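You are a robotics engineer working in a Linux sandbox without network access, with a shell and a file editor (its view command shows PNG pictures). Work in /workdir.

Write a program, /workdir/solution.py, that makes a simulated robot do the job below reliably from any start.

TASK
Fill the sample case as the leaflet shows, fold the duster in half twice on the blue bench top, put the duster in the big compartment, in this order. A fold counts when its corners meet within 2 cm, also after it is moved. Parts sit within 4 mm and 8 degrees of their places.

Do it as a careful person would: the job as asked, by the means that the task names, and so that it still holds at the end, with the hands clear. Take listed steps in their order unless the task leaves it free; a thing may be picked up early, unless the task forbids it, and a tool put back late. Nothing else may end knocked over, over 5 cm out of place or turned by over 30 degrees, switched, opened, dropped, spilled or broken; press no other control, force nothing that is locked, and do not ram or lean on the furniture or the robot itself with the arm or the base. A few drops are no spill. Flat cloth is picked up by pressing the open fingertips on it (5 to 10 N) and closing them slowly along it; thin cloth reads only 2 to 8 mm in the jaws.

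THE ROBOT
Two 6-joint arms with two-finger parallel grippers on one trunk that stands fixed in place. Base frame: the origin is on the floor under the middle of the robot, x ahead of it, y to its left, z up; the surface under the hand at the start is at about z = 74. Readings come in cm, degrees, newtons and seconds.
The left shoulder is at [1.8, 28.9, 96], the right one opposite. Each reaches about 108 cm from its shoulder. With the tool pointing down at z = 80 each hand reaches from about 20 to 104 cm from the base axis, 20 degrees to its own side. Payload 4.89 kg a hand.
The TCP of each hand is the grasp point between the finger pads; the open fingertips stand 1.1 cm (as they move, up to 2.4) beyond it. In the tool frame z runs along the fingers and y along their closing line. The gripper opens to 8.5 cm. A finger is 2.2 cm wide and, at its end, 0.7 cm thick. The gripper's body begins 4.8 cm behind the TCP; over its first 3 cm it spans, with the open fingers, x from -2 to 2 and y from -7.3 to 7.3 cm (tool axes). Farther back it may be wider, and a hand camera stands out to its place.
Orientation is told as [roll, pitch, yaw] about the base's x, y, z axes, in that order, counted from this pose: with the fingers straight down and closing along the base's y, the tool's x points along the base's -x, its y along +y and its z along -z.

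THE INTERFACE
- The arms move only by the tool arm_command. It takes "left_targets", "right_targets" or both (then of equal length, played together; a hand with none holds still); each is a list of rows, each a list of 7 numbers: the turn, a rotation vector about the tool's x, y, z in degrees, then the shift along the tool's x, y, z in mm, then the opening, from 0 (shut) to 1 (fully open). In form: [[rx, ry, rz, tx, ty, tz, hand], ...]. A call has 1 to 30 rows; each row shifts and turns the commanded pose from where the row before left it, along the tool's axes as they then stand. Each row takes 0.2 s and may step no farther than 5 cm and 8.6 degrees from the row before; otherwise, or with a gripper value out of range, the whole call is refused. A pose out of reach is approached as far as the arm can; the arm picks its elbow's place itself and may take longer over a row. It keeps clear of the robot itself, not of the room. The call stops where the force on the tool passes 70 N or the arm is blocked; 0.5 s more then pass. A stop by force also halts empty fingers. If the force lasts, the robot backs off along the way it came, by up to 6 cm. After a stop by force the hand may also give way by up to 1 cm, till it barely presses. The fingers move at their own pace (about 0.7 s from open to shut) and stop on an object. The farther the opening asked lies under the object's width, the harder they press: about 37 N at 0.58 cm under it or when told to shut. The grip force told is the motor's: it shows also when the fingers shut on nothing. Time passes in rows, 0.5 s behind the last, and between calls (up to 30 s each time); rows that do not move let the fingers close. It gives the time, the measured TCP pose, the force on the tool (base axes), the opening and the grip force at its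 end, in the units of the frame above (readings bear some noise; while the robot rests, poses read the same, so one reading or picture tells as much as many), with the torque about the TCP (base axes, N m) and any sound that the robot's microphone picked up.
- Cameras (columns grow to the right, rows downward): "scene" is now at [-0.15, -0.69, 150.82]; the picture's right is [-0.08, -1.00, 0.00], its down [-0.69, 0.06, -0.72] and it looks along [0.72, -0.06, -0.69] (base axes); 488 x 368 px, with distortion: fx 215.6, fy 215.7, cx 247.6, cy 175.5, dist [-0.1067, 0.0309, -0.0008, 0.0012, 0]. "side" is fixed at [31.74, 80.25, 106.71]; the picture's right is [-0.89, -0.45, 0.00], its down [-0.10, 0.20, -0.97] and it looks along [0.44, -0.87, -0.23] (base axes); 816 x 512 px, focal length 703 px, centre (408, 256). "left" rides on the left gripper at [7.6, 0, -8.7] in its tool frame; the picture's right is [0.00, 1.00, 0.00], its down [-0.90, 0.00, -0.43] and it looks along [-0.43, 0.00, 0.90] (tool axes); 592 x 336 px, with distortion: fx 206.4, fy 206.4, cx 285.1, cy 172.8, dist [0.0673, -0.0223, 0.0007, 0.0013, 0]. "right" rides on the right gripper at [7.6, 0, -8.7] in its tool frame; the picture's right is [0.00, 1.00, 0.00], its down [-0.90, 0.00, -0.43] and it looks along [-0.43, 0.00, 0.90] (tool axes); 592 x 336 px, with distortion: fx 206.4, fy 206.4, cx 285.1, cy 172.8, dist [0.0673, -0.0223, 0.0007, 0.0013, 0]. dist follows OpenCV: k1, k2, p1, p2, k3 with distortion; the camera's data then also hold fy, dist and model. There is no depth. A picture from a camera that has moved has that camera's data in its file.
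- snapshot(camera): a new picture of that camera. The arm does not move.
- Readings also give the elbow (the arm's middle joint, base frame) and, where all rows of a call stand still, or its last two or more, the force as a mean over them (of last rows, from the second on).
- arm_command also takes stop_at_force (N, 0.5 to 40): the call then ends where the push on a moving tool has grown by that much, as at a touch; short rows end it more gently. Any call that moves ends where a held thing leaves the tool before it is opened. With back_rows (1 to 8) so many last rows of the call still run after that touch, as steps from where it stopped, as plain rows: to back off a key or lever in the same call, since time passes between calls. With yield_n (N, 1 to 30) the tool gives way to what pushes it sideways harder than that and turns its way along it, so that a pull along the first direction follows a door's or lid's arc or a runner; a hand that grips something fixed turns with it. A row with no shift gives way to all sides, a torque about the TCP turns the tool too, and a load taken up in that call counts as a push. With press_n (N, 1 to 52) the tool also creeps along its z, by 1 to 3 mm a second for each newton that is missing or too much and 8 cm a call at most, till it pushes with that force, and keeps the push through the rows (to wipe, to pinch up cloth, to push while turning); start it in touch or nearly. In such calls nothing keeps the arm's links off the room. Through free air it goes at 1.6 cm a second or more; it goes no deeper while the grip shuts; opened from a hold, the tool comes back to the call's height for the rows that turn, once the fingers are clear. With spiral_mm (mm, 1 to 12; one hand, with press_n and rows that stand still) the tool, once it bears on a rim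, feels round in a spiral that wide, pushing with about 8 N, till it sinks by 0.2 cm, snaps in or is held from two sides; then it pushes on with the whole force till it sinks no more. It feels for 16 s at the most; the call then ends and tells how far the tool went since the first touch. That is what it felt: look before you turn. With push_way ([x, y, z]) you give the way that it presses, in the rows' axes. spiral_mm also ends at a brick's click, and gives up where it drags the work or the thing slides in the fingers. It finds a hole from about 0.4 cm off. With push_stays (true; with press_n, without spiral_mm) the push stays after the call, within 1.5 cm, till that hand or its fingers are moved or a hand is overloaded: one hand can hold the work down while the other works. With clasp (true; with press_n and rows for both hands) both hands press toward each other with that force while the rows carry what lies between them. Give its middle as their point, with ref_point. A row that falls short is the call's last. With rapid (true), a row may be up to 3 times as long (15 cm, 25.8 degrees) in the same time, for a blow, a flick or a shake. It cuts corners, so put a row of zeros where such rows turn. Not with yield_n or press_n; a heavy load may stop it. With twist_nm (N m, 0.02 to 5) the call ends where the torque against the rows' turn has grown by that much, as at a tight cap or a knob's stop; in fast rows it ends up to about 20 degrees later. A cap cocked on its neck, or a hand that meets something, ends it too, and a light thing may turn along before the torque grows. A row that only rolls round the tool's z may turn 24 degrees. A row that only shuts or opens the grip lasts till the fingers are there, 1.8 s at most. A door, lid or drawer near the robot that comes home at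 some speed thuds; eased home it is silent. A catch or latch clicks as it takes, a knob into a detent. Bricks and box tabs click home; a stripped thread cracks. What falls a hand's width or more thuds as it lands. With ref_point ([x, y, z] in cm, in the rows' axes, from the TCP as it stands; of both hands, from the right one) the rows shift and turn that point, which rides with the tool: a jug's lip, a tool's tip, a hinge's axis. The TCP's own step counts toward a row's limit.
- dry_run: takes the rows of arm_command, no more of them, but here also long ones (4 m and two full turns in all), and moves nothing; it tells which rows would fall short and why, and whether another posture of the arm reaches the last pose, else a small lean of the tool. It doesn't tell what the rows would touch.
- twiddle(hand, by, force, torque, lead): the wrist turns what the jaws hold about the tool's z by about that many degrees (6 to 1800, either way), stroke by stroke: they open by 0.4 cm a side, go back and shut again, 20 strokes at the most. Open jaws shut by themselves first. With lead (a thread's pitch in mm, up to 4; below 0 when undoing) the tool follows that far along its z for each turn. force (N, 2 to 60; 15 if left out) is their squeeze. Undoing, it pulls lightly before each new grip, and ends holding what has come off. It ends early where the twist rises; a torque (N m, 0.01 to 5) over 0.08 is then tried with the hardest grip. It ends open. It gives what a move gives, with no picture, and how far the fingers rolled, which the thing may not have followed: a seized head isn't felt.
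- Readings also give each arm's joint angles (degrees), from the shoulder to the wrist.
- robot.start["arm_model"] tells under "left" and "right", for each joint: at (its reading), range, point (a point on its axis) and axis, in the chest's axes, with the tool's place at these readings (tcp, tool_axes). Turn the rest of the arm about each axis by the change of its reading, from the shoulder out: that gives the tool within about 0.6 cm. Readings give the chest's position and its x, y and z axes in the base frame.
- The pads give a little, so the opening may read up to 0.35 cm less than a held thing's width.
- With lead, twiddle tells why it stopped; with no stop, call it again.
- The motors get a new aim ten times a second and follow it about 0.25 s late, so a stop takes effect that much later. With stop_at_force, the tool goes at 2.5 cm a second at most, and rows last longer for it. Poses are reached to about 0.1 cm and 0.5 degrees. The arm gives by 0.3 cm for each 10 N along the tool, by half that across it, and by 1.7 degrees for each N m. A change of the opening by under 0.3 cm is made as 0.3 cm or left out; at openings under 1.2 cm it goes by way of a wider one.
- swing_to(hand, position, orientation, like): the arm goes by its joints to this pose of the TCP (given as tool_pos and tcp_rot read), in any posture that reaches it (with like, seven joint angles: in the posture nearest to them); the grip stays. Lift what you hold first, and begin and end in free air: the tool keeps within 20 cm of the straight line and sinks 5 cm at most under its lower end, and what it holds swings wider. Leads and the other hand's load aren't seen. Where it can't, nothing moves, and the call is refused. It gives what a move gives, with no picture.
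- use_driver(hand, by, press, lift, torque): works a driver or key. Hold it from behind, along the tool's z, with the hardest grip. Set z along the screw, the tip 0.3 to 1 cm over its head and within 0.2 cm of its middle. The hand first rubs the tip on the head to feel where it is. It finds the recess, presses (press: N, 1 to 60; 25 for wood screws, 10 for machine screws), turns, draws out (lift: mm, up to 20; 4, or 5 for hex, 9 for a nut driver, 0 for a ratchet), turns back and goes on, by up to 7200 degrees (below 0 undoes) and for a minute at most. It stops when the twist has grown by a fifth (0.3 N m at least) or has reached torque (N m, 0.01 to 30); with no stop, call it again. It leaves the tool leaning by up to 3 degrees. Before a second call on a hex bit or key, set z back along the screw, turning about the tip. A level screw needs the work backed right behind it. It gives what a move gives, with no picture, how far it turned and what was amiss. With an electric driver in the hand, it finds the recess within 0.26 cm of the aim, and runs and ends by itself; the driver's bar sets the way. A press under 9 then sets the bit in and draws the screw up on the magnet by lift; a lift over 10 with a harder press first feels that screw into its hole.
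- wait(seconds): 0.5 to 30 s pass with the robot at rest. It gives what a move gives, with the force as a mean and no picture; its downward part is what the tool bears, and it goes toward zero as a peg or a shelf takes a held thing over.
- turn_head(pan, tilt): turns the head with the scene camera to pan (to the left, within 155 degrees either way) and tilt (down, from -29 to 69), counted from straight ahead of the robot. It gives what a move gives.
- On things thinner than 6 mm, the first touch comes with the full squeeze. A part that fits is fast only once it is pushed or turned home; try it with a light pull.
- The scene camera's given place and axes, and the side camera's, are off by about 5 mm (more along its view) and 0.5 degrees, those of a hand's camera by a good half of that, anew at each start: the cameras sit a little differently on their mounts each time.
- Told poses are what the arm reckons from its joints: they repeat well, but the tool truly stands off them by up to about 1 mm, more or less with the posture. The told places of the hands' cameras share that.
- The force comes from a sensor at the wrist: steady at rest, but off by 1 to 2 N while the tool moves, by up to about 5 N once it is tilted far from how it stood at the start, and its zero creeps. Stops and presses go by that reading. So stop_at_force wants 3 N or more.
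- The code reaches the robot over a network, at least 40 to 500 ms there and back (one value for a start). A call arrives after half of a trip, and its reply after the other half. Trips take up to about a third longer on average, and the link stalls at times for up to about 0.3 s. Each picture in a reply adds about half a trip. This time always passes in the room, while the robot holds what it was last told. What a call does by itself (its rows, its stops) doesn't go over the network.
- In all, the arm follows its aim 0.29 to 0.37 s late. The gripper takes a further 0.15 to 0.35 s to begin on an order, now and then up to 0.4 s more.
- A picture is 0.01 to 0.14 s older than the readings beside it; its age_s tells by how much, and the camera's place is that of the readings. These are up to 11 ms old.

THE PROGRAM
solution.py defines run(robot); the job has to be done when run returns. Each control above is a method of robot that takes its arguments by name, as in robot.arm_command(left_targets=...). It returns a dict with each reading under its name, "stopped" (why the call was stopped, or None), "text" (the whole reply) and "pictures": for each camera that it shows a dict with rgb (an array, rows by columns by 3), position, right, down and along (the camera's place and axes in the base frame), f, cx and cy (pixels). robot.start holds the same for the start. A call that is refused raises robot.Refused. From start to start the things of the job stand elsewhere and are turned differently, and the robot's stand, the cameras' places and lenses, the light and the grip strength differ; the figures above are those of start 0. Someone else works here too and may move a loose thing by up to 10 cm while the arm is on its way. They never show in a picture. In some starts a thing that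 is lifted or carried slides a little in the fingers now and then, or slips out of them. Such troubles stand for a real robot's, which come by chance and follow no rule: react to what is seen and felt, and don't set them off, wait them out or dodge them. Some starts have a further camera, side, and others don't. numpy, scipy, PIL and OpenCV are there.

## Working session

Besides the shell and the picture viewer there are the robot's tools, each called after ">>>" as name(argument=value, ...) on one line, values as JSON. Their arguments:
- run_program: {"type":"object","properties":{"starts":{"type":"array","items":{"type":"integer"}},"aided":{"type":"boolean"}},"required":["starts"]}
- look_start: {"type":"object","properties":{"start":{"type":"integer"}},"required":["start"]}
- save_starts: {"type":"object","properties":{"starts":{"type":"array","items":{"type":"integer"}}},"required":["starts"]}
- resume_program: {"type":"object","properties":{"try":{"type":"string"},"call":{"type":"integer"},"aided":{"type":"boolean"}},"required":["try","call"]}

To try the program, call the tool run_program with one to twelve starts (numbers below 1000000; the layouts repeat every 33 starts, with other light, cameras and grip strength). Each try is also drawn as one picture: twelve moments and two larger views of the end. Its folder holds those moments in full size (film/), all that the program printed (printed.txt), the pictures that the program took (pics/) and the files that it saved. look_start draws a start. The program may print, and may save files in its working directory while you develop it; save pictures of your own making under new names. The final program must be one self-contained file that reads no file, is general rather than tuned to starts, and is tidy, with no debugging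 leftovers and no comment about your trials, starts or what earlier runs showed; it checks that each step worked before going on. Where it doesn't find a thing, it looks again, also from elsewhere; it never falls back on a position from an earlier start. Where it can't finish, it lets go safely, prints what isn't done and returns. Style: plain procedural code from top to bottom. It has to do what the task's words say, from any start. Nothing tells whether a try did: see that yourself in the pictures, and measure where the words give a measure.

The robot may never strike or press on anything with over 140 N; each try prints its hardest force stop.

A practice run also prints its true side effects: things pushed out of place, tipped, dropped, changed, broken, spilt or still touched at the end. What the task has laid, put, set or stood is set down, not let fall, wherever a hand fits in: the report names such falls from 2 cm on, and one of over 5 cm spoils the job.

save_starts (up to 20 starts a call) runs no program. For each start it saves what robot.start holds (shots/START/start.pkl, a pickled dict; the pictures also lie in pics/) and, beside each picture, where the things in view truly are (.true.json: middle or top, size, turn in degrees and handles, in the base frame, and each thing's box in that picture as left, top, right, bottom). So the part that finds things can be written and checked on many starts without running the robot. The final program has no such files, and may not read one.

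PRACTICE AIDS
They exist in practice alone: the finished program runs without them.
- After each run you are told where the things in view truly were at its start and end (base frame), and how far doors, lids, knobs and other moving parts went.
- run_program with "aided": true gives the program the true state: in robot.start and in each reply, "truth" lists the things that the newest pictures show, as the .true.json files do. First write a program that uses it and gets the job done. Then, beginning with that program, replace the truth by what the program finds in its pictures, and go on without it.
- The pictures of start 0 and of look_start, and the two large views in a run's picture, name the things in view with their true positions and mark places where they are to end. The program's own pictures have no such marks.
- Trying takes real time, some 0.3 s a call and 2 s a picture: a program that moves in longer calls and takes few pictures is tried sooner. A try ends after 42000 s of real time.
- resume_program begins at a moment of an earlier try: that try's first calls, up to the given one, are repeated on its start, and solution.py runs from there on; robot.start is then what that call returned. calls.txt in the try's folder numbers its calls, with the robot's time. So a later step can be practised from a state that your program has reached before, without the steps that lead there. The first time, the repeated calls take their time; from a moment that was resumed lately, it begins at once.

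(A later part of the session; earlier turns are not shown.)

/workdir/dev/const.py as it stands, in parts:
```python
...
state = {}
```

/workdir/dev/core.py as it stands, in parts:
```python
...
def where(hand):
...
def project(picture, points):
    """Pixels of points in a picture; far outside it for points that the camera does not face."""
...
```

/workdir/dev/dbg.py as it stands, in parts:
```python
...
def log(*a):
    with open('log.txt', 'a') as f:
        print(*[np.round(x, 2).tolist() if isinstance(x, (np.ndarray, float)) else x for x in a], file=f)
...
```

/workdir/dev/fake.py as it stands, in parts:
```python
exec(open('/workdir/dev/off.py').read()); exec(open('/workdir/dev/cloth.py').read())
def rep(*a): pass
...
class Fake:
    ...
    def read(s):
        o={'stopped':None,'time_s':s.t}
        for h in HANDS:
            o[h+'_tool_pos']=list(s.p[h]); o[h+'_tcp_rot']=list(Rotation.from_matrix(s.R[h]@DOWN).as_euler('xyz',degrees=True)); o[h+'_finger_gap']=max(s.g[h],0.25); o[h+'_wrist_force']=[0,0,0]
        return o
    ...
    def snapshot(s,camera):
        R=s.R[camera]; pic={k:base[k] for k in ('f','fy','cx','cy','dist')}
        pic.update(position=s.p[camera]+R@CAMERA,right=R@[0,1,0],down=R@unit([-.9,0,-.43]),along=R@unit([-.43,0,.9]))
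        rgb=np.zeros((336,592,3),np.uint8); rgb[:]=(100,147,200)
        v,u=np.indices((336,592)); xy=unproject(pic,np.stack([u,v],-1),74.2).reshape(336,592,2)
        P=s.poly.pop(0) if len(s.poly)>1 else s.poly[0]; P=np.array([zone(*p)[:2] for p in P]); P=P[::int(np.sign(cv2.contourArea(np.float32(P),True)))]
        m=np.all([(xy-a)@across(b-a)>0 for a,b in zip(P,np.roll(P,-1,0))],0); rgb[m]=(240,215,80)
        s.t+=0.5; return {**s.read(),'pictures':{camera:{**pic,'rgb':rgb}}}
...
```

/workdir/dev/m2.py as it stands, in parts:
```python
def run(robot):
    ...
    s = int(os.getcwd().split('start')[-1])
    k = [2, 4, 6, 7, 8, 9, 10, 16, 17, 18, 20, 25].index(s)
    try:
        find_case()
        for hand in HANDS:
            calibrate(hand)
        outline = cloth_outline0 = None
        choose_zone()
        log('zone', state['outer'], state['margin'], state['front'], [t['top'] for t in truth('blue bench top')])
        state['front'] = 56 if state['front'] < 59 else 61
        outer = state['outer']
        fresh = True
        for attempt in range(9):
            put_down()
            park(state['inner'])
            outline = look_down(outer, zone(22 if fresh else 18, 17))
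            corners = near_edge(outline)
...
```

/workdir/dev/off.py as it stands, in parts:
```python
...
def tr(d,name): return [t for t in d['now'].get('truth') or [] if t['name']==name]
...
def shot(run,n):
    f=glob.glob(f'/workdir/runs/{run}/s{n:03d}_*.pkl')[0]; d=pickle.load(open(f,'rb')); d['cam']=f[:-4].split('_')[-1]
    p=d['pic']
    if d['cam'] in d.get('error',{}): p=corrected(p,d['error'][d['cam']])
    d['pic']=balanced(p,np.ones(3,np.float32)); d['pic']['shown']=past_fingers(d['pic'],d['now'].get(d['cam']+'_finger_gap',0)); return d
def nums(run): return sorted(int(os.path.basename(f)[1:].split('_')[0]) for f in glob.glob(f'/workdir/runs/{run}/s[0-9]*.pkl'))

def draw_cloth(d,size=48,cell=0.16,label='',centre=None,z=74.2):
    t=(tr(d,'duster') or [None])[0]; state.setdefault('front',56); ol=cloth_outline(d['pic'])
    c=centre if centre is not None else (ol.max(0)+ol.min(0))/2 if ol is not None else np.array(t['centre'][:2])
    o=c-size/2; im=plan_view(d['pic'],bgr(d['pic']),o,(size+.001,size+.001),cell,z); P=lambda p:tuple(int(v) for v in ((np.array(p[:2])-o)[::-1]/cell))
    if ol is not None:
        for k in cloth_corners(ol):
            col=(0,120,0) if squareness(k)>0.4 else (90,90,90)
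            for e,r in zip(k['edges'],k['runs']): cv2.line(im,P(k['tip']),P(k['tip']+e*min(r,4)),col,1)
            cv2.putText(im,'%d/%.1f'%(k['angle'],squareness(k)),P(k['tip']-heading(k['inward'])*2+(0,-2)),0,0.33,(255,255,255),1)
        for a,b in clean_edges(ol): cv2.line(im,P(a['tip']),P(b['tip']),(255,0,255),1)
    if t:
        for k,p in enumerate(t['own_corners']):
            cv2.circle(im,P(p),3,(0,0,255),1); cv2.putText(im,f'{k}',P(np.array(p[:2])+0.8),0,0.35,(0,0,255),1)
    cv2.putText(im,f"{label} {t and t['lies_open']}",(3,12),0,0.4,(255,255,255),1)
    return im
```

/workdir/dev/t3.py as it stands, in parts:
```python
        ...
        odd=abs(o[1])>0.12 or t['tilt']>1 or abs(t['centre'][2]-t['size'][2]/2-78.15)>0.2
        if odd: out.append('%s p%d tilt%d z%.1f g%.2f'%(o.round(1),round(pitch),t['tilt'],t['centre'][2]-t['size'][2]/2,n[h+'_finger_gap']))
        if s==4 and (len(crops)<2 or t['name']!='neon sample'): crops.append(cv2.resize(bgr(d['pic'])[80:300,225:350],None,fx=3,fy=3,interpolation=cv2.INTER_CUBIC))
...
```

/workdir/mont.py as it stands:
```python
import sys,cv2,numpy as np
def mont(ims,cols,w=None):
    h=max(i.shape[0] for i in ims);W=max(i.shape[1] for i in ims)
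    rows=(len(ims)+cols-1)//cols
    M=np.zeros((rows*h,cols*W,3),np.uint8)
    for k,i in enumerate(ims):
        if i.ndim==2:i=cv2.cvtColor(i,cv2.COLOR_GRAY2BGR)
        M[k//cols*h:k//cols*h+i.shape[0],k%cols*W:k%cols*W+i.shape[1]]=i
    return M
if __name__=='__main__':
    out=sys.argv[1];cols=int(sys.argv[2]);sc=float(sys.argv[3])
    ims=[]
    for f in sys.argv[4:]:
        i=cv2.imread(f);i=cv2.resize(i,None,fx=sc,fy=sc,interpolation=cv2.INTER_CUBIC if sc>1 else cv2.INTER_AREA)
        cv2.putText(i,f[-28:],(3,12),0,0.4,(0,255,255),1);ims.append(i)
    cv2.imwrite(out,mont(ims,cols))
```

```bash
cd /workdir; cat > tl.py <<'E'
import sys,re
for r in sys.argv[1:]:
    out=[]
    for l in open(f'runs/{r}/log.txt'):
        w=l.split()
        if l.startswith('zone'): out.append('[front %s]'%w[3])
        elif l.startswith('== attempt'): out.append('\n  A%s'%w[2])
        elif l.startswith('== box'): out.append('box')
        elif l.startswith('=='): out.append(' '.join(w[1:]))
        elif w[0] in('pinched','brought'): out.append(w[0][0]+w[1]+'('+','.join(re.findall(r'gap ([\d.]+)',l))+')')
        elif w[0]=='look': out.append('L'+w[1]+':'+(re.findall(r'\]\], ([\d.]+)',l) or ['?'])[0])
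        elif w[0]=='stopped:': out.append('STOP '+' '.join(w[4:12]))
    print(r,' '.join(out))
E
python3 tl.py 010_start{2,4,6,7,8,9,16}
```

```text
010_start2 [front 50.5] L#22:0.21 
  A0 p#25(0.35) b#27(0.31) b#28(0.31) draw_out True L#32:0.3 
  A1 p#35(0.35) b#37(0.35) b#38(0.35) draw_out True L#42:0.33 
  A2 p#45(0.31) b#47(0.27) b#48(0.31) L#50:0.13 p#53(0.16) b#55(0.16,0.31) b#56(0.16,0.31) L#60:0.34 p#63(0.23) b#65(0.16,0.2) b#66(0.16,0.2) spread True L#71:0.26 
  A3 p#74(0.27) b#76(0.27) b#77(0.27) draw_out True L#81:0.25 
  A4 p#84(0.27) b#86(0.27) b#87(0.27) draw_out True L#91:0.4 
  A5 p#94(0.7) b#96(0.16) b#97(0.16) draw_out True L#101:0.29 
  A6 p#104(0.23) b#106(0.23) b#107(0.23) L#109:0.24 p#112(0.27) b#114(0.23,0.23) b#115(0.23,0.23) L#119:0.37 p#122(0.35) b#124(0.23,0.35) b#125(0.23,0.35) spread True L#130:0.31 
  A7 p#133(0.35) b#135(0.35) b#136(0.35) L#138:0.25 p#141(0.23) b#143(0.23,0.35) b#144(0.23,0.35) L#148:0.34 p#151(0.27) b#153(0.35,0.86) STOP 9 (right hand): the force on the tool b#154(0.23,0.23) spread False b#155(0.23,0.23) L#160:0.57 
  A8 p#163(0.23) b#165(0.23) b#166(0.23) L#168:0.13 p#171(0.0) spread False
010_start4 [front 58.0] L#22:0.27 
  A0 p#25(0.0) draw_out False L#29:0.26 
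  A1 p#32(0.17) STOP 2 (left hand): the held thing left the draw_out False L#37:0.26 
  A2 p#40(0.23) STOP 2 (left hand): the held thing left the draw_out False L#45:0.27 
  A3 p#48(0.23) b#50(0.23) b#51(0.23) draw_out True L#55:0.42 
  A4 p#58(0.63) b#60(0.2) b#61(0.2) draw_out True L#65:0.27 
  A5 p#68(0.33) b#70(0.33) b#71(0.33) draw_out True L#75:0.29 
  A6 p#78(0.13) b#80(0.13) b#81(0.13) draw_out True L#85:0.4 
  A7 p#88(0.23) b#90(0.23) b#91(0.23) draw_out True L#95:0.32 
  A8 p#98(0.36) b#100(0.36) b#101(0.36) draw_out True
010_start6 [front 58.0] L#22:0.2 
  A0 p#25(0.36) b#27(0.24) b#28(0.24) draw_out True L#32:0.31 
  A1 p#35(0.43) b#37(0.29) b#38(0.29) L#40:0.27 spread False L#45:0.29 
  A2 p#48(0.29) b#50(0.16) b#51(0.16) draw_out True L#55:0.32 
  A3 p#58(0.32) b#60(0.29) b#61(0.29) draw_out True L#65:0.21 
  A4 p#68(0.29) b#70(0.29) b#71(0.29) draw_out True L#75:0.32 
  A5 p#78(0.53) b#80(0.29) b#81(0.29) draw_out True L#85:0.38 
  A6 p#88(0.32) b#90(0.29) b#91(0.29) L#93:0.37 p#96(0.36) b#98(0.36,0.29) b#99(0.32,0.29) L#103:0.44 p#106(1.76) spread False b#110(0.32) L#115:0.35 
  A7 p#118(0.24) b#120(0.24) b#121(0.24) L#123:0.31 p#126(0.2) b#128(0.2,0.24) b#129(0.2,0.24) L#133:0.33 p#136(0.36) b#138(0.16,0.48) b#139(0.16,0.2) spread True L#144:0.67 
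  A8 p#147(0.32) b#149(0.29) b#150(0.29) draw_out True
010_start7 [front 58.0] L#22:0.24 
  A0 p#25(0.28) b#27(0.28) b#28(0.28) draw_out True L#32:0.4 
  A1 p#35(0.36) b#37(0.32) b#38(0.32) L#40:0.42 p#43(0.24) b#45(0.24,0.32) b#46(0.24,0.32) L#50:0.56 p#53(0.28) b#55(0.28,0.28) b#56(0.41,0.28) spread True L#61:0.42 
  A2 p#64(0.41) b#66(0.41) b#67(0.41) L#69:0.37 p#72(0.43) b#74(0.41,0.41) b#75(0.41,0.41) L#79:0.48 p#82(0.32) b#84(0.36,0.28) b#85(0.36,0.28) spread True L#90:0.45 
  A3 p#93(0.28) b#95(0.28) b#96(0.28) L#98:0.34 p#101(0.0) spread False L#107:0.41
010_start8 [front 58.0] L#22:0.19 
  A0 p#25(0.29) b#27(0.26) b#28(0.26) draw_out True L#32:0.3 
  A1 p#35(0.45) b#37(0.32) b#38(0.32) L#40:0.24 spread False L#45:0.26 
  A2 p#48(0.38) b#50(0.35) b#51(0.35) L#53:0.24 spread False L#58:0.25 
  A3 p#61(0.45) b#63(0.32) b#64(0.32) L#66:0.25 spread False L#71:0.27 
  A4 p#74(0.51) b#76(0.19) b#77(0.19) L#79:0.27 spread False L#84:0.28 
  A5 p#87(0.48) STOP 2 (left hand): the held thing left the spread False L#92:0.28 
  A6 p#95(0.48) b#97(0.19) b#98(0.19) L#100:0.27 spread False L#105:0.29 
  A7 p#108(0.48) b#110(0.45) b#111(0.45) draw_out True L#115:0.27 
  A8 p#118(0.48) b#120(0.26) b#121(0.26) draw_out True
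010_start9 [front 58.0] L#22:0.27 
  A0 p#25(0.55) b#27(0.48) b#28(0.48) draw_out True L#32:0.35 
  A1 p#35(0.31) b#37(0.29) b#38(0.29) L#40:0.46 p#43(0.19) b#45(0.19,0.29) b#46(0.19,0.29) L#50:0.7 p#53(0.19) b#55(0.19,0.24) b#56(0.24,0.24) spread True L#61:0.63 
  A2 p#64(0.43) b#66(0.24) b#67(0.24) L#69:0.42 p#72(0.48) b#74(0.43,0.24) b#75(0.43,0.24) L#79:0.67 p#82(0.0) spread False L#89:0.72 
  A3 L#91:0.72 p#94(0.19) L#96:0.71 p#99(0.31) b#101(0.19,0.31) b#102(0.19,0.31) b#105(0.19,0.31) first_fold True L#110:0.46 box p#113(1.01) b#114(1.01) b#116(1.01) second_fold True 2 L#121:0.29 box p#124(0.77) b#125(0.55) b#126(0.55) stow True inner L#130:0.34
010_start16 [front 58.0] L#20:0.2 
  A0 p#23(0.63) b#25(0.24) b#26(0.24) draw_out True L#30:0.26 
  A1 p#33(0.63) b#35(0.21) b#36(0.21) L#38:0.3 p#41(0.69) b#43(0.27,0.21) b#44(0.27,0.21) L#48:0.47 p#51(0.0) spread False L#58:0.46 
  A2 p#61(0.33) b#63(0.27) b#64(0.27) L#66:0.35 p#69(0.15) b#71(0.12,0.27) b#72(0.12,0.27) L#76:0.59 p#79(0.21) b#81(0.09,0.21) STOP 15 (right hand): the held thing left the b#82(0.0,0.21) spread False L#88:0.76 
  A3 L#90:0.76 p#93(0.21) L#95:0.75 p#98(0.33) b#100(0.21,0.33) b#101(0.21,0.33) b#104(0.21,0.33) first_fold True L#109:0.48 box p#112(0.27) b#113(0.24) b#115(0.27) second_fold True 1 L#120:0.26 box p#124(0.87) b#125(0.39) b#126(0.39) stow True near L#130:0.26
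```

```bash
cd /workdir; cat > cv.py <<'E'
# usage: cv.py out cols size run[:from-to] ...   plan views of the cloth pictures
import sys
exec(open('/workdir/dev/off.py').read())
out,cols,px=sys.argv[1],int(sys.argv[2]),int(sys.argv[3]); ims=[]
for a in sys.argv[4:]:
    r,_,rng=a.partition(':'); ns=nums(r)
    if ',' in rng: ns=[int(n) for n in rng.split(',') if n]
    else:
        lo,hi=(rng or '22-999').split('-'); ns=[n for n in ns if int(lo)<=n<=int(hi)]
    for n in ns:
        d=shot(r,n); bt=tr(d,'blue bench top'); state['front']=bt[0]['top'][0]-38 if bt else 56
        if not tr(d,'duster'): continue
        size=float(os.environ.get('SIZE',48))
        ims.append(draw_cloth(d,size,size/px,label=f"{r.replace('start','')} {n}"))
cv2.imwrite(out,mont(ims,cols)); print(len(ims))
E
python3 cv.py tmp/a.png 7 250 010_start7 010_start9 010_start16
```

```text
41
```

View /workdir/tmp/a.png

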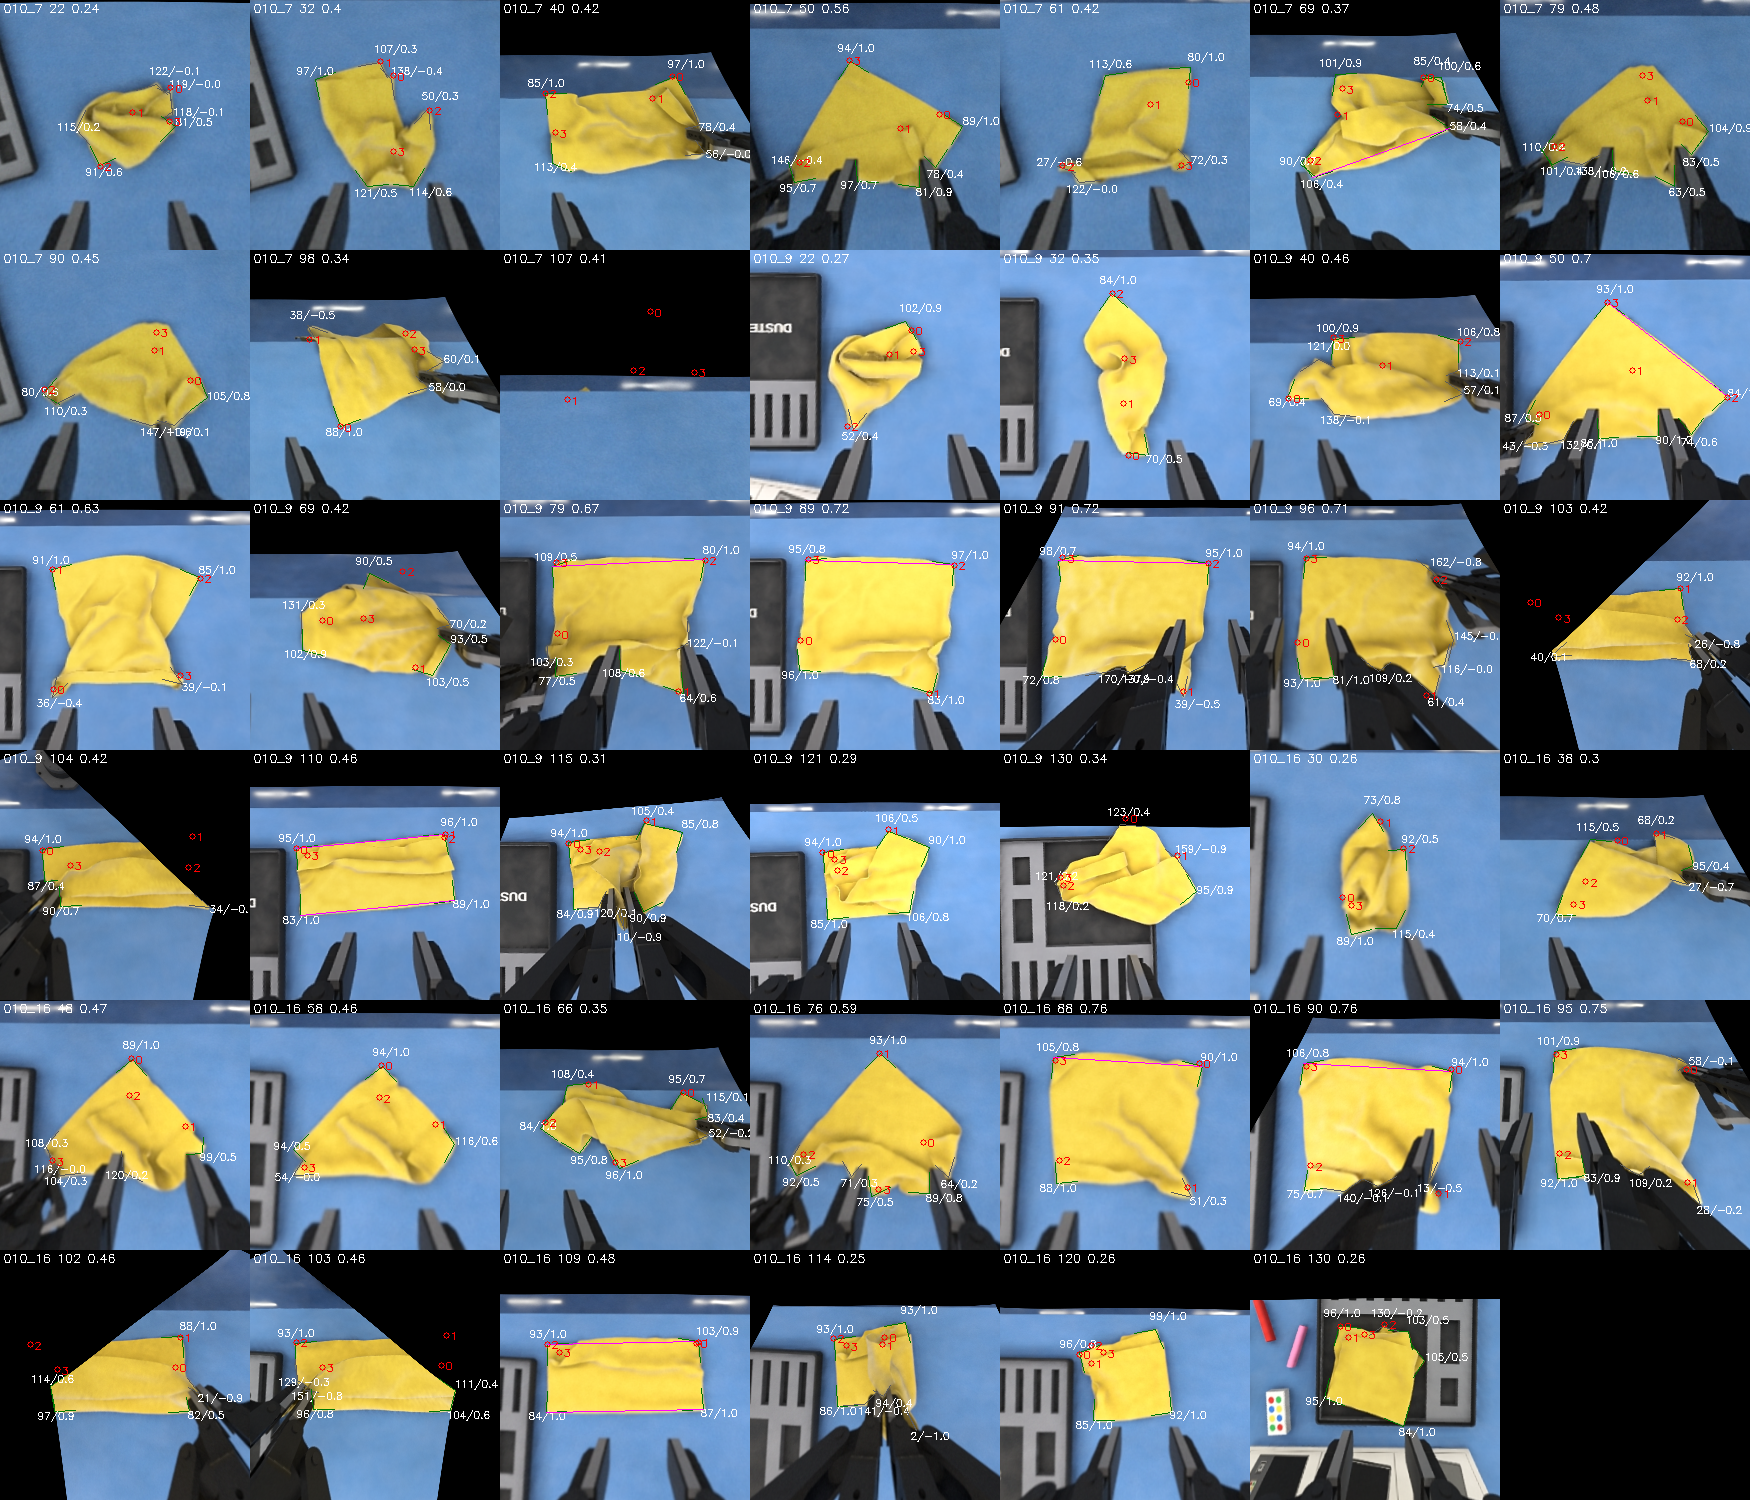

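```bash
cd /workdir; cat > raw.py <<'E'
# usage: raw.py out cols scale run:n,n,...   raw pictures cropped round the cloth
import sys
exec(open('/workdir/dev/off.py').read())
out,cols,px=sys.argv[1],int(sys.argv[2]),int(sys.argv[3]); ims=[]
for a in sys.argv[4:]:
    r,_,rng=a.partition(':')
    for n in [int(n) for n in rng.split(',') if n]:
        d=shot(r,n); p=d['pic']; c=p['colours']; m=(c[...,:2].min(-1)-c[...,2])>30
        ys,xs=np.nonzero(cv2.morphologyEx(np.uint8(m),cv2.MORPH_OPEN,np.ones((9,9)))); cx,cy=(xs.min()+xs.max())/2,(ys.min()+ys.max())/2; h=max(np.ptp(xs)/2*0.75,np.ptp(ys)/2)+15
        k=px*0.75/(2*h); M=np.array([[k,0,px/2-k*cx],[0,k,px*.375-k*cy]])
        g=p['rgb'].astype(np.float32); lum=g[...,:2].mean(-1); mu=np.median(lum[m])
        g=np.where(m[...,None],np.clip(g*np.clip(1+1.8*(lum/mu-1),0.2,2)[...,None]*190/mu,0,255),g)
        im=cv2.warpAffine(cv2.cvtColor(np.uint8(g),cv2.COLOR_RGB2BGR),M,(px,int(px*.75)),flags=cv2.INTER_CUBIC)
        for t in tr(d,'duster'):
            for i,q in enumerate(project(p,t['own_corners'])):
                q=M@[*q,1]
                if abs(q).max()<3000: cv2.circle(im,(int(q[0]),int(q[1])),3,(0,0,255),1); cv2.putText(im,str(i),(int(q[0])+4,int(q[1])+12),0,.4,(0,0,255),1)
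        cv2.putText(im,f"{r.replace('start','')} {n}",(3,12),0,0.45,(255,255,255),1); ims.append(im)
cv2.imwrite(out,mont(ims,cols))
E
python3 raw.py tmp/a.png 3 560 010_start9:96,103,110,115,121,130 010_start16:102,109,114,120,130,95; grep -A30 "attempt 3" runs/010_start16/log.txt | cut -c1-260
```

```text
== attempt 3 area 659.08 (array([63.99098078, -0.46379316]), 105, (10.200000000000001, 10.4)) True
look #90 t 202.2 real 1945 l [68.5, 28.0, 90.9, 0.0, -0.1, -0.2] F [0.5, 0.6, 0.0] gap 3.63  ([[65.1, 27.6, 75.0], [88.9, 25.2, 74.1], [83.6, 0.6, 74.5], [64.5, -0.2, 75.2]], 0.76, 77.2)
   pinch [65.44, 27.85] -55.97 [66.45, 26.36, 76.3, 34.03, 0.0, 0.0]
pinched #93 t 208.5 real 1995 l [67.5, 25.0, 76.5, 34.1, 0.3, 0.1] F [-0.9, 1.5, 8.6] gap 0.21  ([[67.3, 25.0, 74.5], [89.1, 25.1, 74.2], [83.6, 0.6, 74.5], [64.5, -0.1, 75.2]], 0.75, 77.2)
look #95 t 212.8 real 2042 r [67.3, -0.6, 90.9, -0.2, -0.1, 0.1] F [-0.5, -0.4, 0.1] gap 3.6  ([[67.3, 24.9, 74.5], [89.1, 25.1, 74.2], [83.6, 0.6, 74.5], [64.5, -0.1, 75.2]], 0.75, 77.2)
   pinch [63.96, -0.43] 47.5 [65.17, 0.9, 76.3, -42.5, 0.0, 0.0]
pinched #98 t 220.9 real 2119 r [66.4, 2.3, 76.5, -42.6, 0.3, 0.4] F [-1.2, -1.8, 6.6] gap 0.33  ([[67.3, 24.9, 74.5], [89.0, 25.1, 74.2], [83.5, 0.5, 74.5], [66.6, 2.1, 75.6]], 0.73, 77.1)
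   grips 2.29 [-0.02, 11.4, 37.1] [0.02, -11.32, -39.6]
brought #100 t 224.3 real 2158 l [58.0, 24.4, 106.4, 36.9, -0.2, -0.1] F [0.8, -0.1, -0.3] gap 0.21 r [58.0, 1.7, 106.5, -39.6, 0.0, -0.3] F [0.1, 0.0, -0.5] gap 0.33  ([[57.8, 24.2, 104.5], [59.6, 25.1, 79.1], [58.2, -3.6, 80.2], [58.2, 1.6, 105.5]], 0.21, 10
brought #101 t 228.1 real 2201 l [69.5, 24.4, 85.8, 37.3, 0.3, 0.3] F [0.5, 0.5, -0.1] gap 0.21 r [69.6, 1.6, 85.7, -39.6, -0.1, 0.2] F [0.3, -0.4, -0.3] gap 0.33  ([[69.3, 24.4, 83.8], [63.5, 25.2, 74.1], [64.9, -3.6, 74.9], [69.7, 1.5, 84.8]], 0.46, 84.9)
below #103 t 228.1 real 2208  ([[69.3, 24.3, 83.8], [63.5, 25.2, 74.1], [64.9, -3.6, 74.9], [69.7, 1.5, 84.8]], 0.46, 84.9)
   below (array([63.3, 25.6]), 89, 1.0) (array([65.1, -3.7]), 94, 1.0)
brought #104 t 231.0 real 2240 l [65.8, 22.5, 77.0, 40.6, 0.1, -0.2] F [0.7, 0.3, 0.6] gap 0.21 r [67.2, -0.2, 77.0, -35.9, -0.1, -0.3] F [0.1, 0.0, 0.9] gap 0.33  ([[65.7, 22.3, 75.0], [63.8, 25.1, 74.1], [64.1, -4.0, 74.9], [67.4, -0.3, 76.1]], 0.48, 76.3)
== first_fold True
released #106 t 235.1 real 2278 l [64.7, 23.8, 83.4, 40.6, 0.1, -0.2] F [0.7, 0.5, -0.4] gap 3.6 r [66.1, -1.6, 83.5, -35.9, -0.0, -0.2] F [-0.5, -0.1, -0.3] gap 3.6  ([[63.9, 24.7, 74.6], [63.7, 25.1, 74.1], [64.1, -4.0, 74.9], [65.7, -1.6, 75.4]], 0.48, 76.1
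look #109 t 241.0 real 2294 l [69.6, 12.9, 98.7, -0.2, -0.2, 0.1] F [0.7, 0.7, -0.5] gap 3.6  ([[63.9, 24.7, 74.6], [63.7, 25.1, 74.1], [64.1, -4.0, 74.9], [65.7, -1.6, 75.4]], 0.48, 76.1)
== box [69.96, 10.94, 90.0] [30.12, 14.4] 0.94
   pinch [69.96, 26.0] 270.0 [69.96, 24.2, 76.3, 0.0, 0.0, 0.0]
pinched #112 t 247.1 real 2334 l [70.1, 22.5, 76.6, 0.3, 0.5, 0.4] F [1.0, 2.8, 8.1] gap 0.27  ([[64.5, 23.9, 77.7], [65.5, 23.1, 75.9], [64.2, -3.5, 74.7], [65.7, -1.1, 75.4]], 0.46, 78.3)
brought #113 t 250.6 real 2383 l [69.8, 5.4, 84.9, 0.3, -0.3, -0.2] F [0.5, 0.5, -0.3] gap 0.24  ([[64.1, 6.1, 85.4], [65.6, 5.7, 83.9], [64.3, -3.8, 74.7], [65.8, -1.3, 75.4]], 0.25, 86.2)
below #114 t 250.6 real 2385  ([[64.1, 6.1, 85.4], [65.6, 5.7, 83.9], [64.3, -3.8, 74.7], [65.8, -1.3, 75.4]], 0.25, 86.2)
   below [62.76, -4.12] [64.51, -3.56]
brought #115 t 253.2 real 2420 l [71.7, -0.0, 77.5, 0.3, 0.0, -0.1] F [1.1, 0.8, 1.9] gap 0.27  ([[66.0, 0.7, 78.8], [67.3, 0.3, 77.1], [64.2, -4.0, 74.7], [65.6, -1.6, 75.4]], 0.24, 79.3)
opened #116 t 256.2 real 2457 l [71.7, -1.7, 77.4, 0.3, -0.1, -0.0] F [1.1, 1.1, 0.2] gap 3.63  ([[66.6, -5.8, 77.3], [68.2, -2.1, 77.9], [64.2, -4.0, 74.6], [65.6, -1.6, 75.3]], 0.26, 77.9)
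== second_fold True 1
look #120 t 260.6 real 2485 l [70.7, 5.9, 92.8, -0.2, 0.1, -0.1] F [0.9, 0.2, -0.4] gap 3.63  ([[65.9, -6.3, 75.1], [67.6, -3.9, 76.9], [64.1, -4.0, 74.6], [65.6, -1.7, 75.3]], 0.26, 76.9)
== box [70.5, 2.91, 12.21] [16.23, 16.23] 0.87
   pinch [62.57, 1.2] 12.21 [64.63, 1.64, 76.23, -77.79, 0.0, 0.0]
pinched #124 t 273.2 real 2561 r [66.7, 2.0, 76.8, -77.9, 0.1, 0.0] F [-2.6, -0.6, 8.2] gap 0.87  ([[65.9, -5.1, 75.6], [68.6, -2.7, 77.4], [64.9, -3.4, 74.3], [66.3, -1.5, 74.9]], 0.25, 77.4)
brought #125 t 278.9 real 2629 r [96.1, -26.3, 90.4, -93.2, 7.2, 1.1] F [0.1, 0.0, -0.3] gap 0.39  ([[96.2, -34.1, 90.6], [98.1, -31.6, 89.7], [81.1, -24.8, 75.5], [94.8, -28.8, 87.3]], 0.17, 91.1)
brought #126 t 281.6 real 2669 r [84.2, -25.5, 78.1, -93.7, 0.0, 0.0] F [0.4, -0.3, 0.5] gap 0.39  ([[81.9, -32.8, 77.5], [85.0, -31.2, 78.3], [81.0, -24.3, 74.6], [82.7, -28.3, 74.7]], 0.24, 79.3)
```

View /workdir/tmp/a.png

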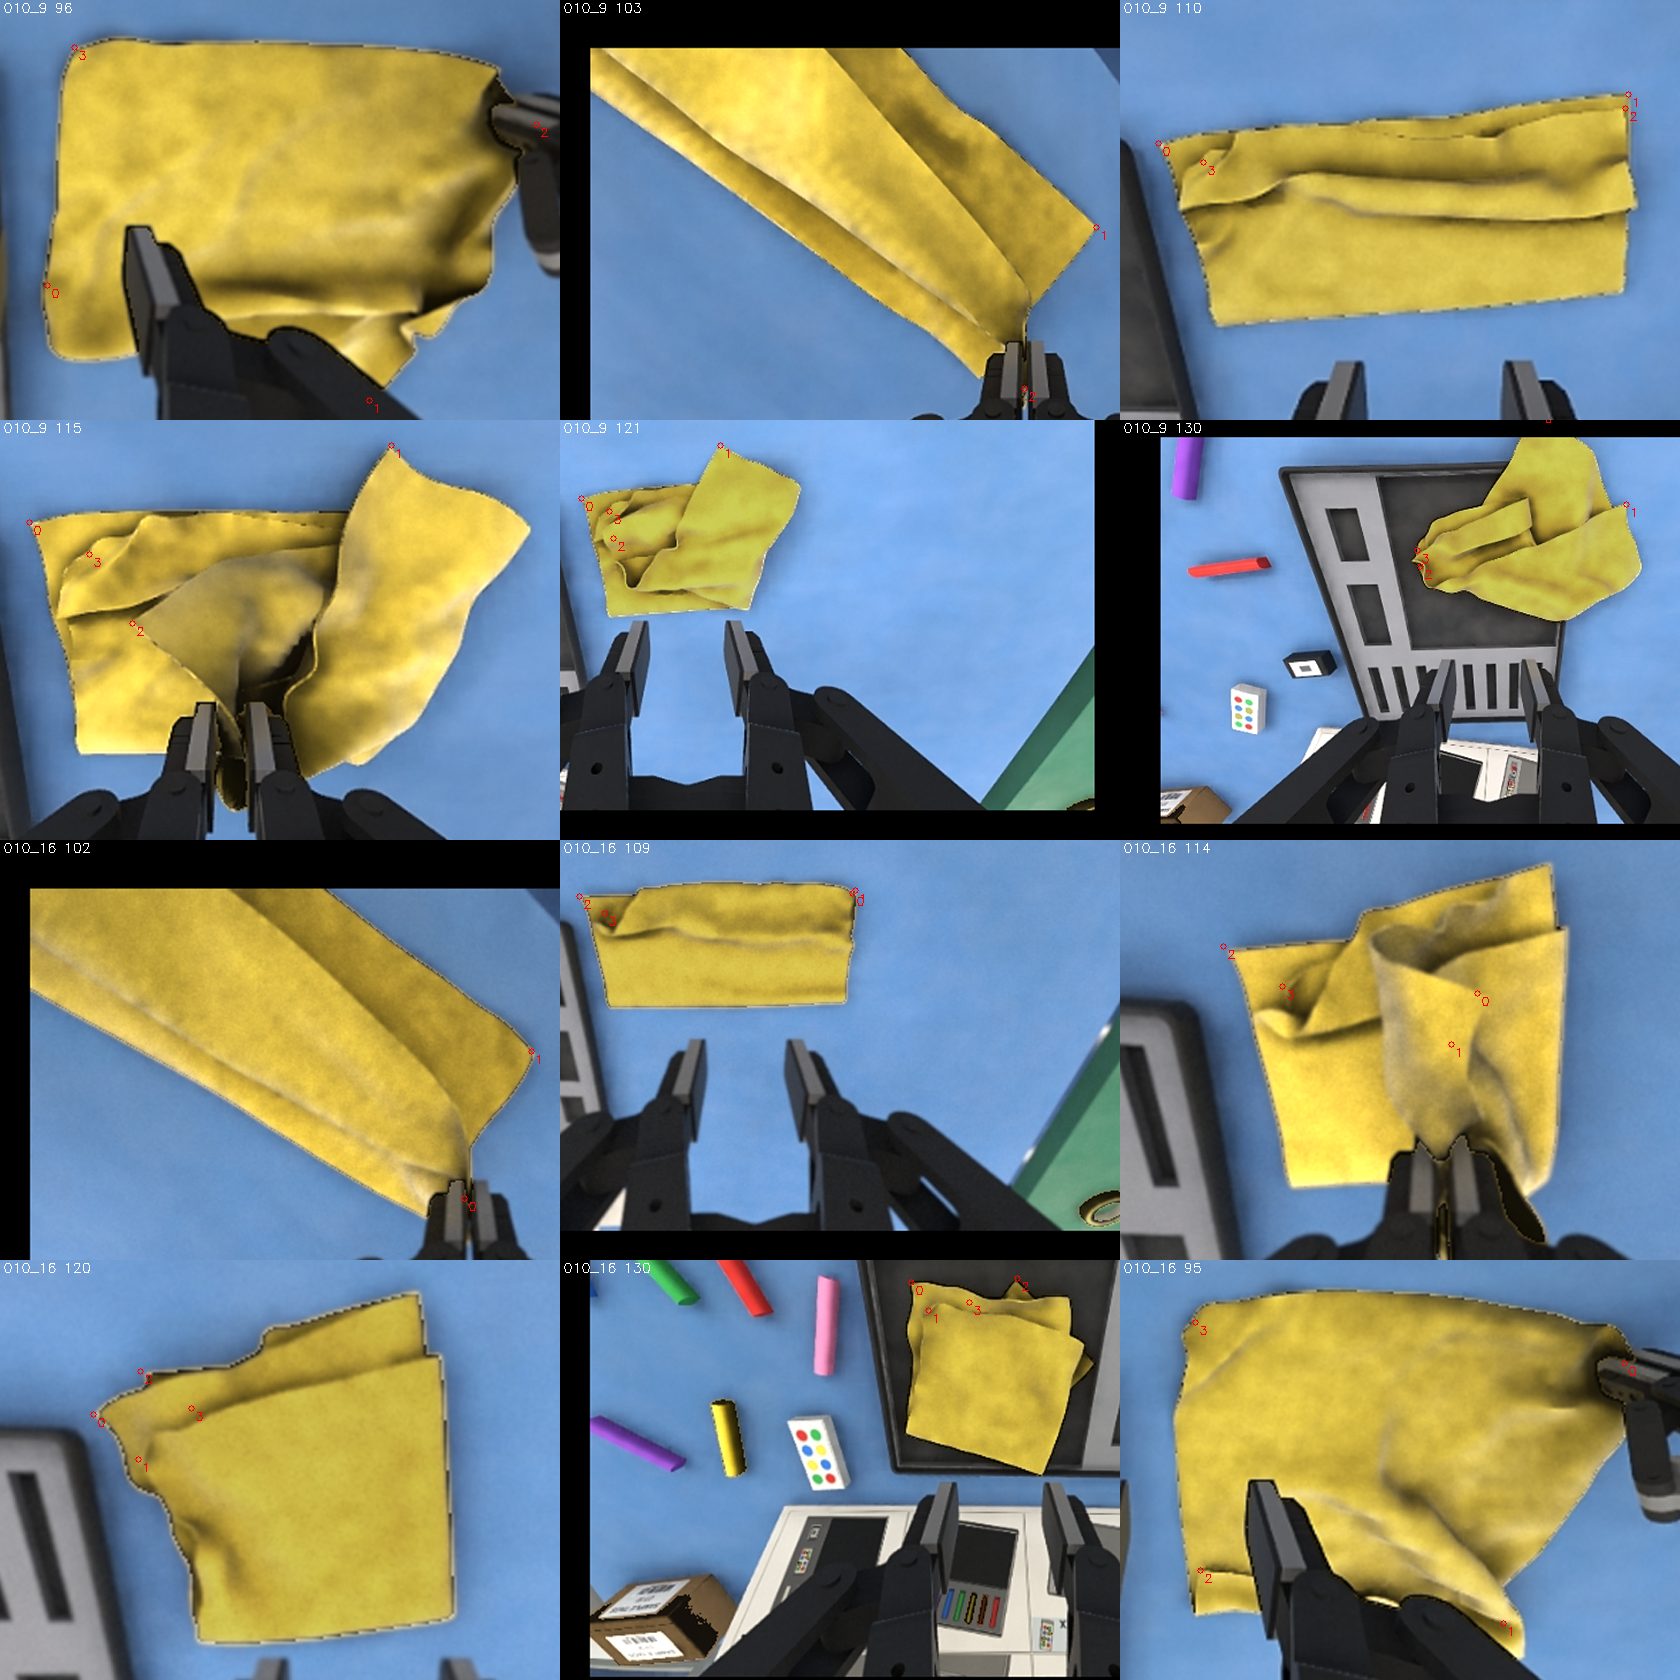

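```bash
cd /workdir; cat > cz.py <<'E'
# usage: cz.py out cols px cm run:n/k,n/k ...   close crops round true corner k
import sys
exec(open('/workdir/dev/off.py').read())
out,cols,px,cm=sys.argv[1],int(sys.argv[2]),int(sys.argv[3]),float(sys.argv[4]); ims=[]
for a in sys.argv[5:]:
    r,_,rng=a.partition(':')
    for t in rng.split(','):
        n,k=map(int,t.split('/')); d=shot(r,n); p=d['pic']; C=np.array(tr(d,'duster')[0]['own_corners'])
        cx,cy=project(p,C[k]); s=px/(cm*p['f']/((C[k]-p['position'])@p['along'])); M=np.array([[s,0,px/2-s*cx],[0,s,px/2-s*cy]])
        c=p['colours']; m=(c[...,:2].min(-1)-c[...,2])>30; g=p['rgb'].astype(np.float32); lum=g[...,:2].mean(-1); mu=np.median(lum[m])
        w=np.clip((c[...,:2].min(-1)-c[...,2])/90,0,1)[...,None]
        g=np.clip(g*(1-w+w*np.clip(1+1.5*(lum/mu-1),0.2,2)[...,None])*190/mu,0,255)
        im=cv2.warpAffine(cv2.cvtColor(np.uint8(g),cv2.COLOR_RGB2BGR),M,(px,px),flags=cv2.INTER_CUBIC)
        for i,q in enumerate(project(p,C)):
            q=M@[*q,1]
            if abs(q).max()<3000: cv2.circle(im,(int(q[0]),int(q[1])),3,(0,0,255),1); cv2.putText(im,'%d z%.1f'%(i,C[i,2]-74),(int(q[0])+4,int(q[1])+12),0,.35,(0,0,255),1)
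        cv2.putText(im,f"{r.replace('start','')} {n}",(3,12),0,0.45,(255,255,255),1); ims.append(im)
cv2.imwrite(out,mont(ims,cols))
E
python3 cz.py tmp/a.png 6 260 14 010_start9:50/3,61/3,79/3,96/3,104/3,110/3 010_start16:38/3,58/3,76/3,95/3,103/3,109/3,48/0,58/0,76/0,90/0,102/0,109/0
python3 - <<'E'
import re,ast
for s in (9,16,7,6):
    print(s,end=': ')
    for l in open(f'/workdir/runs/010_start{s}/log.txt'):
        if l.startswith(('look','pinched')):
            m=re.search(r'\((\[\[.*\]\])',l)
            if not m: continue
            C=ast.literal_eval(m.group(1))
            if l.startswith('look'): print('L'+l.split()[1][1:],[round(c[2]-74,1) for c in C],end=' ')
            else:
                q=ast.literal_eval(re.search(r' [lr] (\[.*?\])',l).group(1)); d=[((c[0]-q[0])**2+(c[1]-q[1])**2)**.5 for c in C]
                print('P',[i for i in range(4) if d[i]<3],end=' ')
    print()
E
```

```text
9: L22 [2.3, 0.1, 0.1, 2.2] P [0] L32 [0.1, 0.1, 0.4, 0.1] P [] L40 [0.1, 0.1, 0.1, 0.2] P [0] L50 [3.8, 0.2, 0.4, 0.2] P [3] L61 [2.8, 0.1, 0.1, 2.2] P [] L69 [0.8, 1.6, -11.5, 0.9] P [] L79 [1.2, 1.1, 0.1, 0.1] P [2] L89 [0.7, 1.3, 0.1, 0.1] L91 [0.7, 1.3, 0.1, 0.1] P [2] L96 [0.4, 1.2, 1.9, 0.1] P [3] L110 [0.8, 0.1, 0.5, 0.2] P [] L121 [0.8, 0.1, 1.6, 0.2] P [2, 3] L130 [1.9, 0.5, 2.3, 0.6] 
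16: L20 [2.4, 0.1, 0.1, 3.0] P [] L30 [3.7, 0.1, 0.1, 1.9] P [] L38 [0.1, -0.3, 0.3, 0.1] P [3] L48 [0.5, 0.5, 1.8, 1.7] P [0] L58 [0.3, 0.4, 2.2, 1.1] P [] L66 [0.2, -4.7, 0.1, 0.1] P [2] L76 [0.5, 0.1, 3.7, 0.1] P [1] L88 [1.0, 0.1, 0.5, 1.2] L90 [1.0, 0.1, 0.5, 1.2] P [0] L95 [0.5, 0.2, 0.5, 1.2] P [3] L109 [0.6, 0.1, 0.9, 1.4] P [] L120 [1.1, 2.9, 0.6, 1.3] P [] L130 [1.3, 3.5, 0.7, 0.7] 
7: L22 [2.0, 0.1, 0.7, 0.1] P [3] L32 [0.1, 0.1, 0.1, 1.1] P [] L40 [0.7, 0.4, 0.3, 0.4] P [2] L50 [0.3, 0.9, 3.7, 0.1] P [3] L61 [0.1, 0.1, 0.1, 0.1] P [] L69 [0.1, 3.3, 0.1, 0.1] P [2] L79 [0.2, 1.1, 3.5, 0.1] P [0] L90 [0.3, 1.1, 1.1, 0.1] P [] L98 [0.1, -11.5, -20.3, 0.3] P [] L107 [-73.9, -73.9, -73.7, -71.7] 
6: L22 [1.2, 0.1, 0.1, 2.0] P [3] L32 [0.1, 0.1, 0.7, 1.1] P [] L40 [-0.2, 0.1, 0.9, 0.1] L45 [-2.4, 0.1, 0.9, 0.1] P [] L55 [0.3, 0.7, 0.6, 0.3] P [2] L65 [0.1, 0.1, 2.5, 1.7] P [1] L75 [1.1, 1.3, 0.1, 1.2] P [] L85 [0.3, 0.8, 1.4, 3.2] P [] L93 [2.6, 0.5, 0.3, 1.0] P [] L103 [1.1, 0.2, 0.1, 0.2] P [] L115 [1.0, 0.2, 2.1, 0.3] P [] L123 [1.2, 0.1, 1.3, 0.1] P [0] L133 [3.6, 1.4, 1.8, 0.1] P [1, 2, 3] L144 [0.1, 1.8, 0.1, 0.8] P [0] 
```

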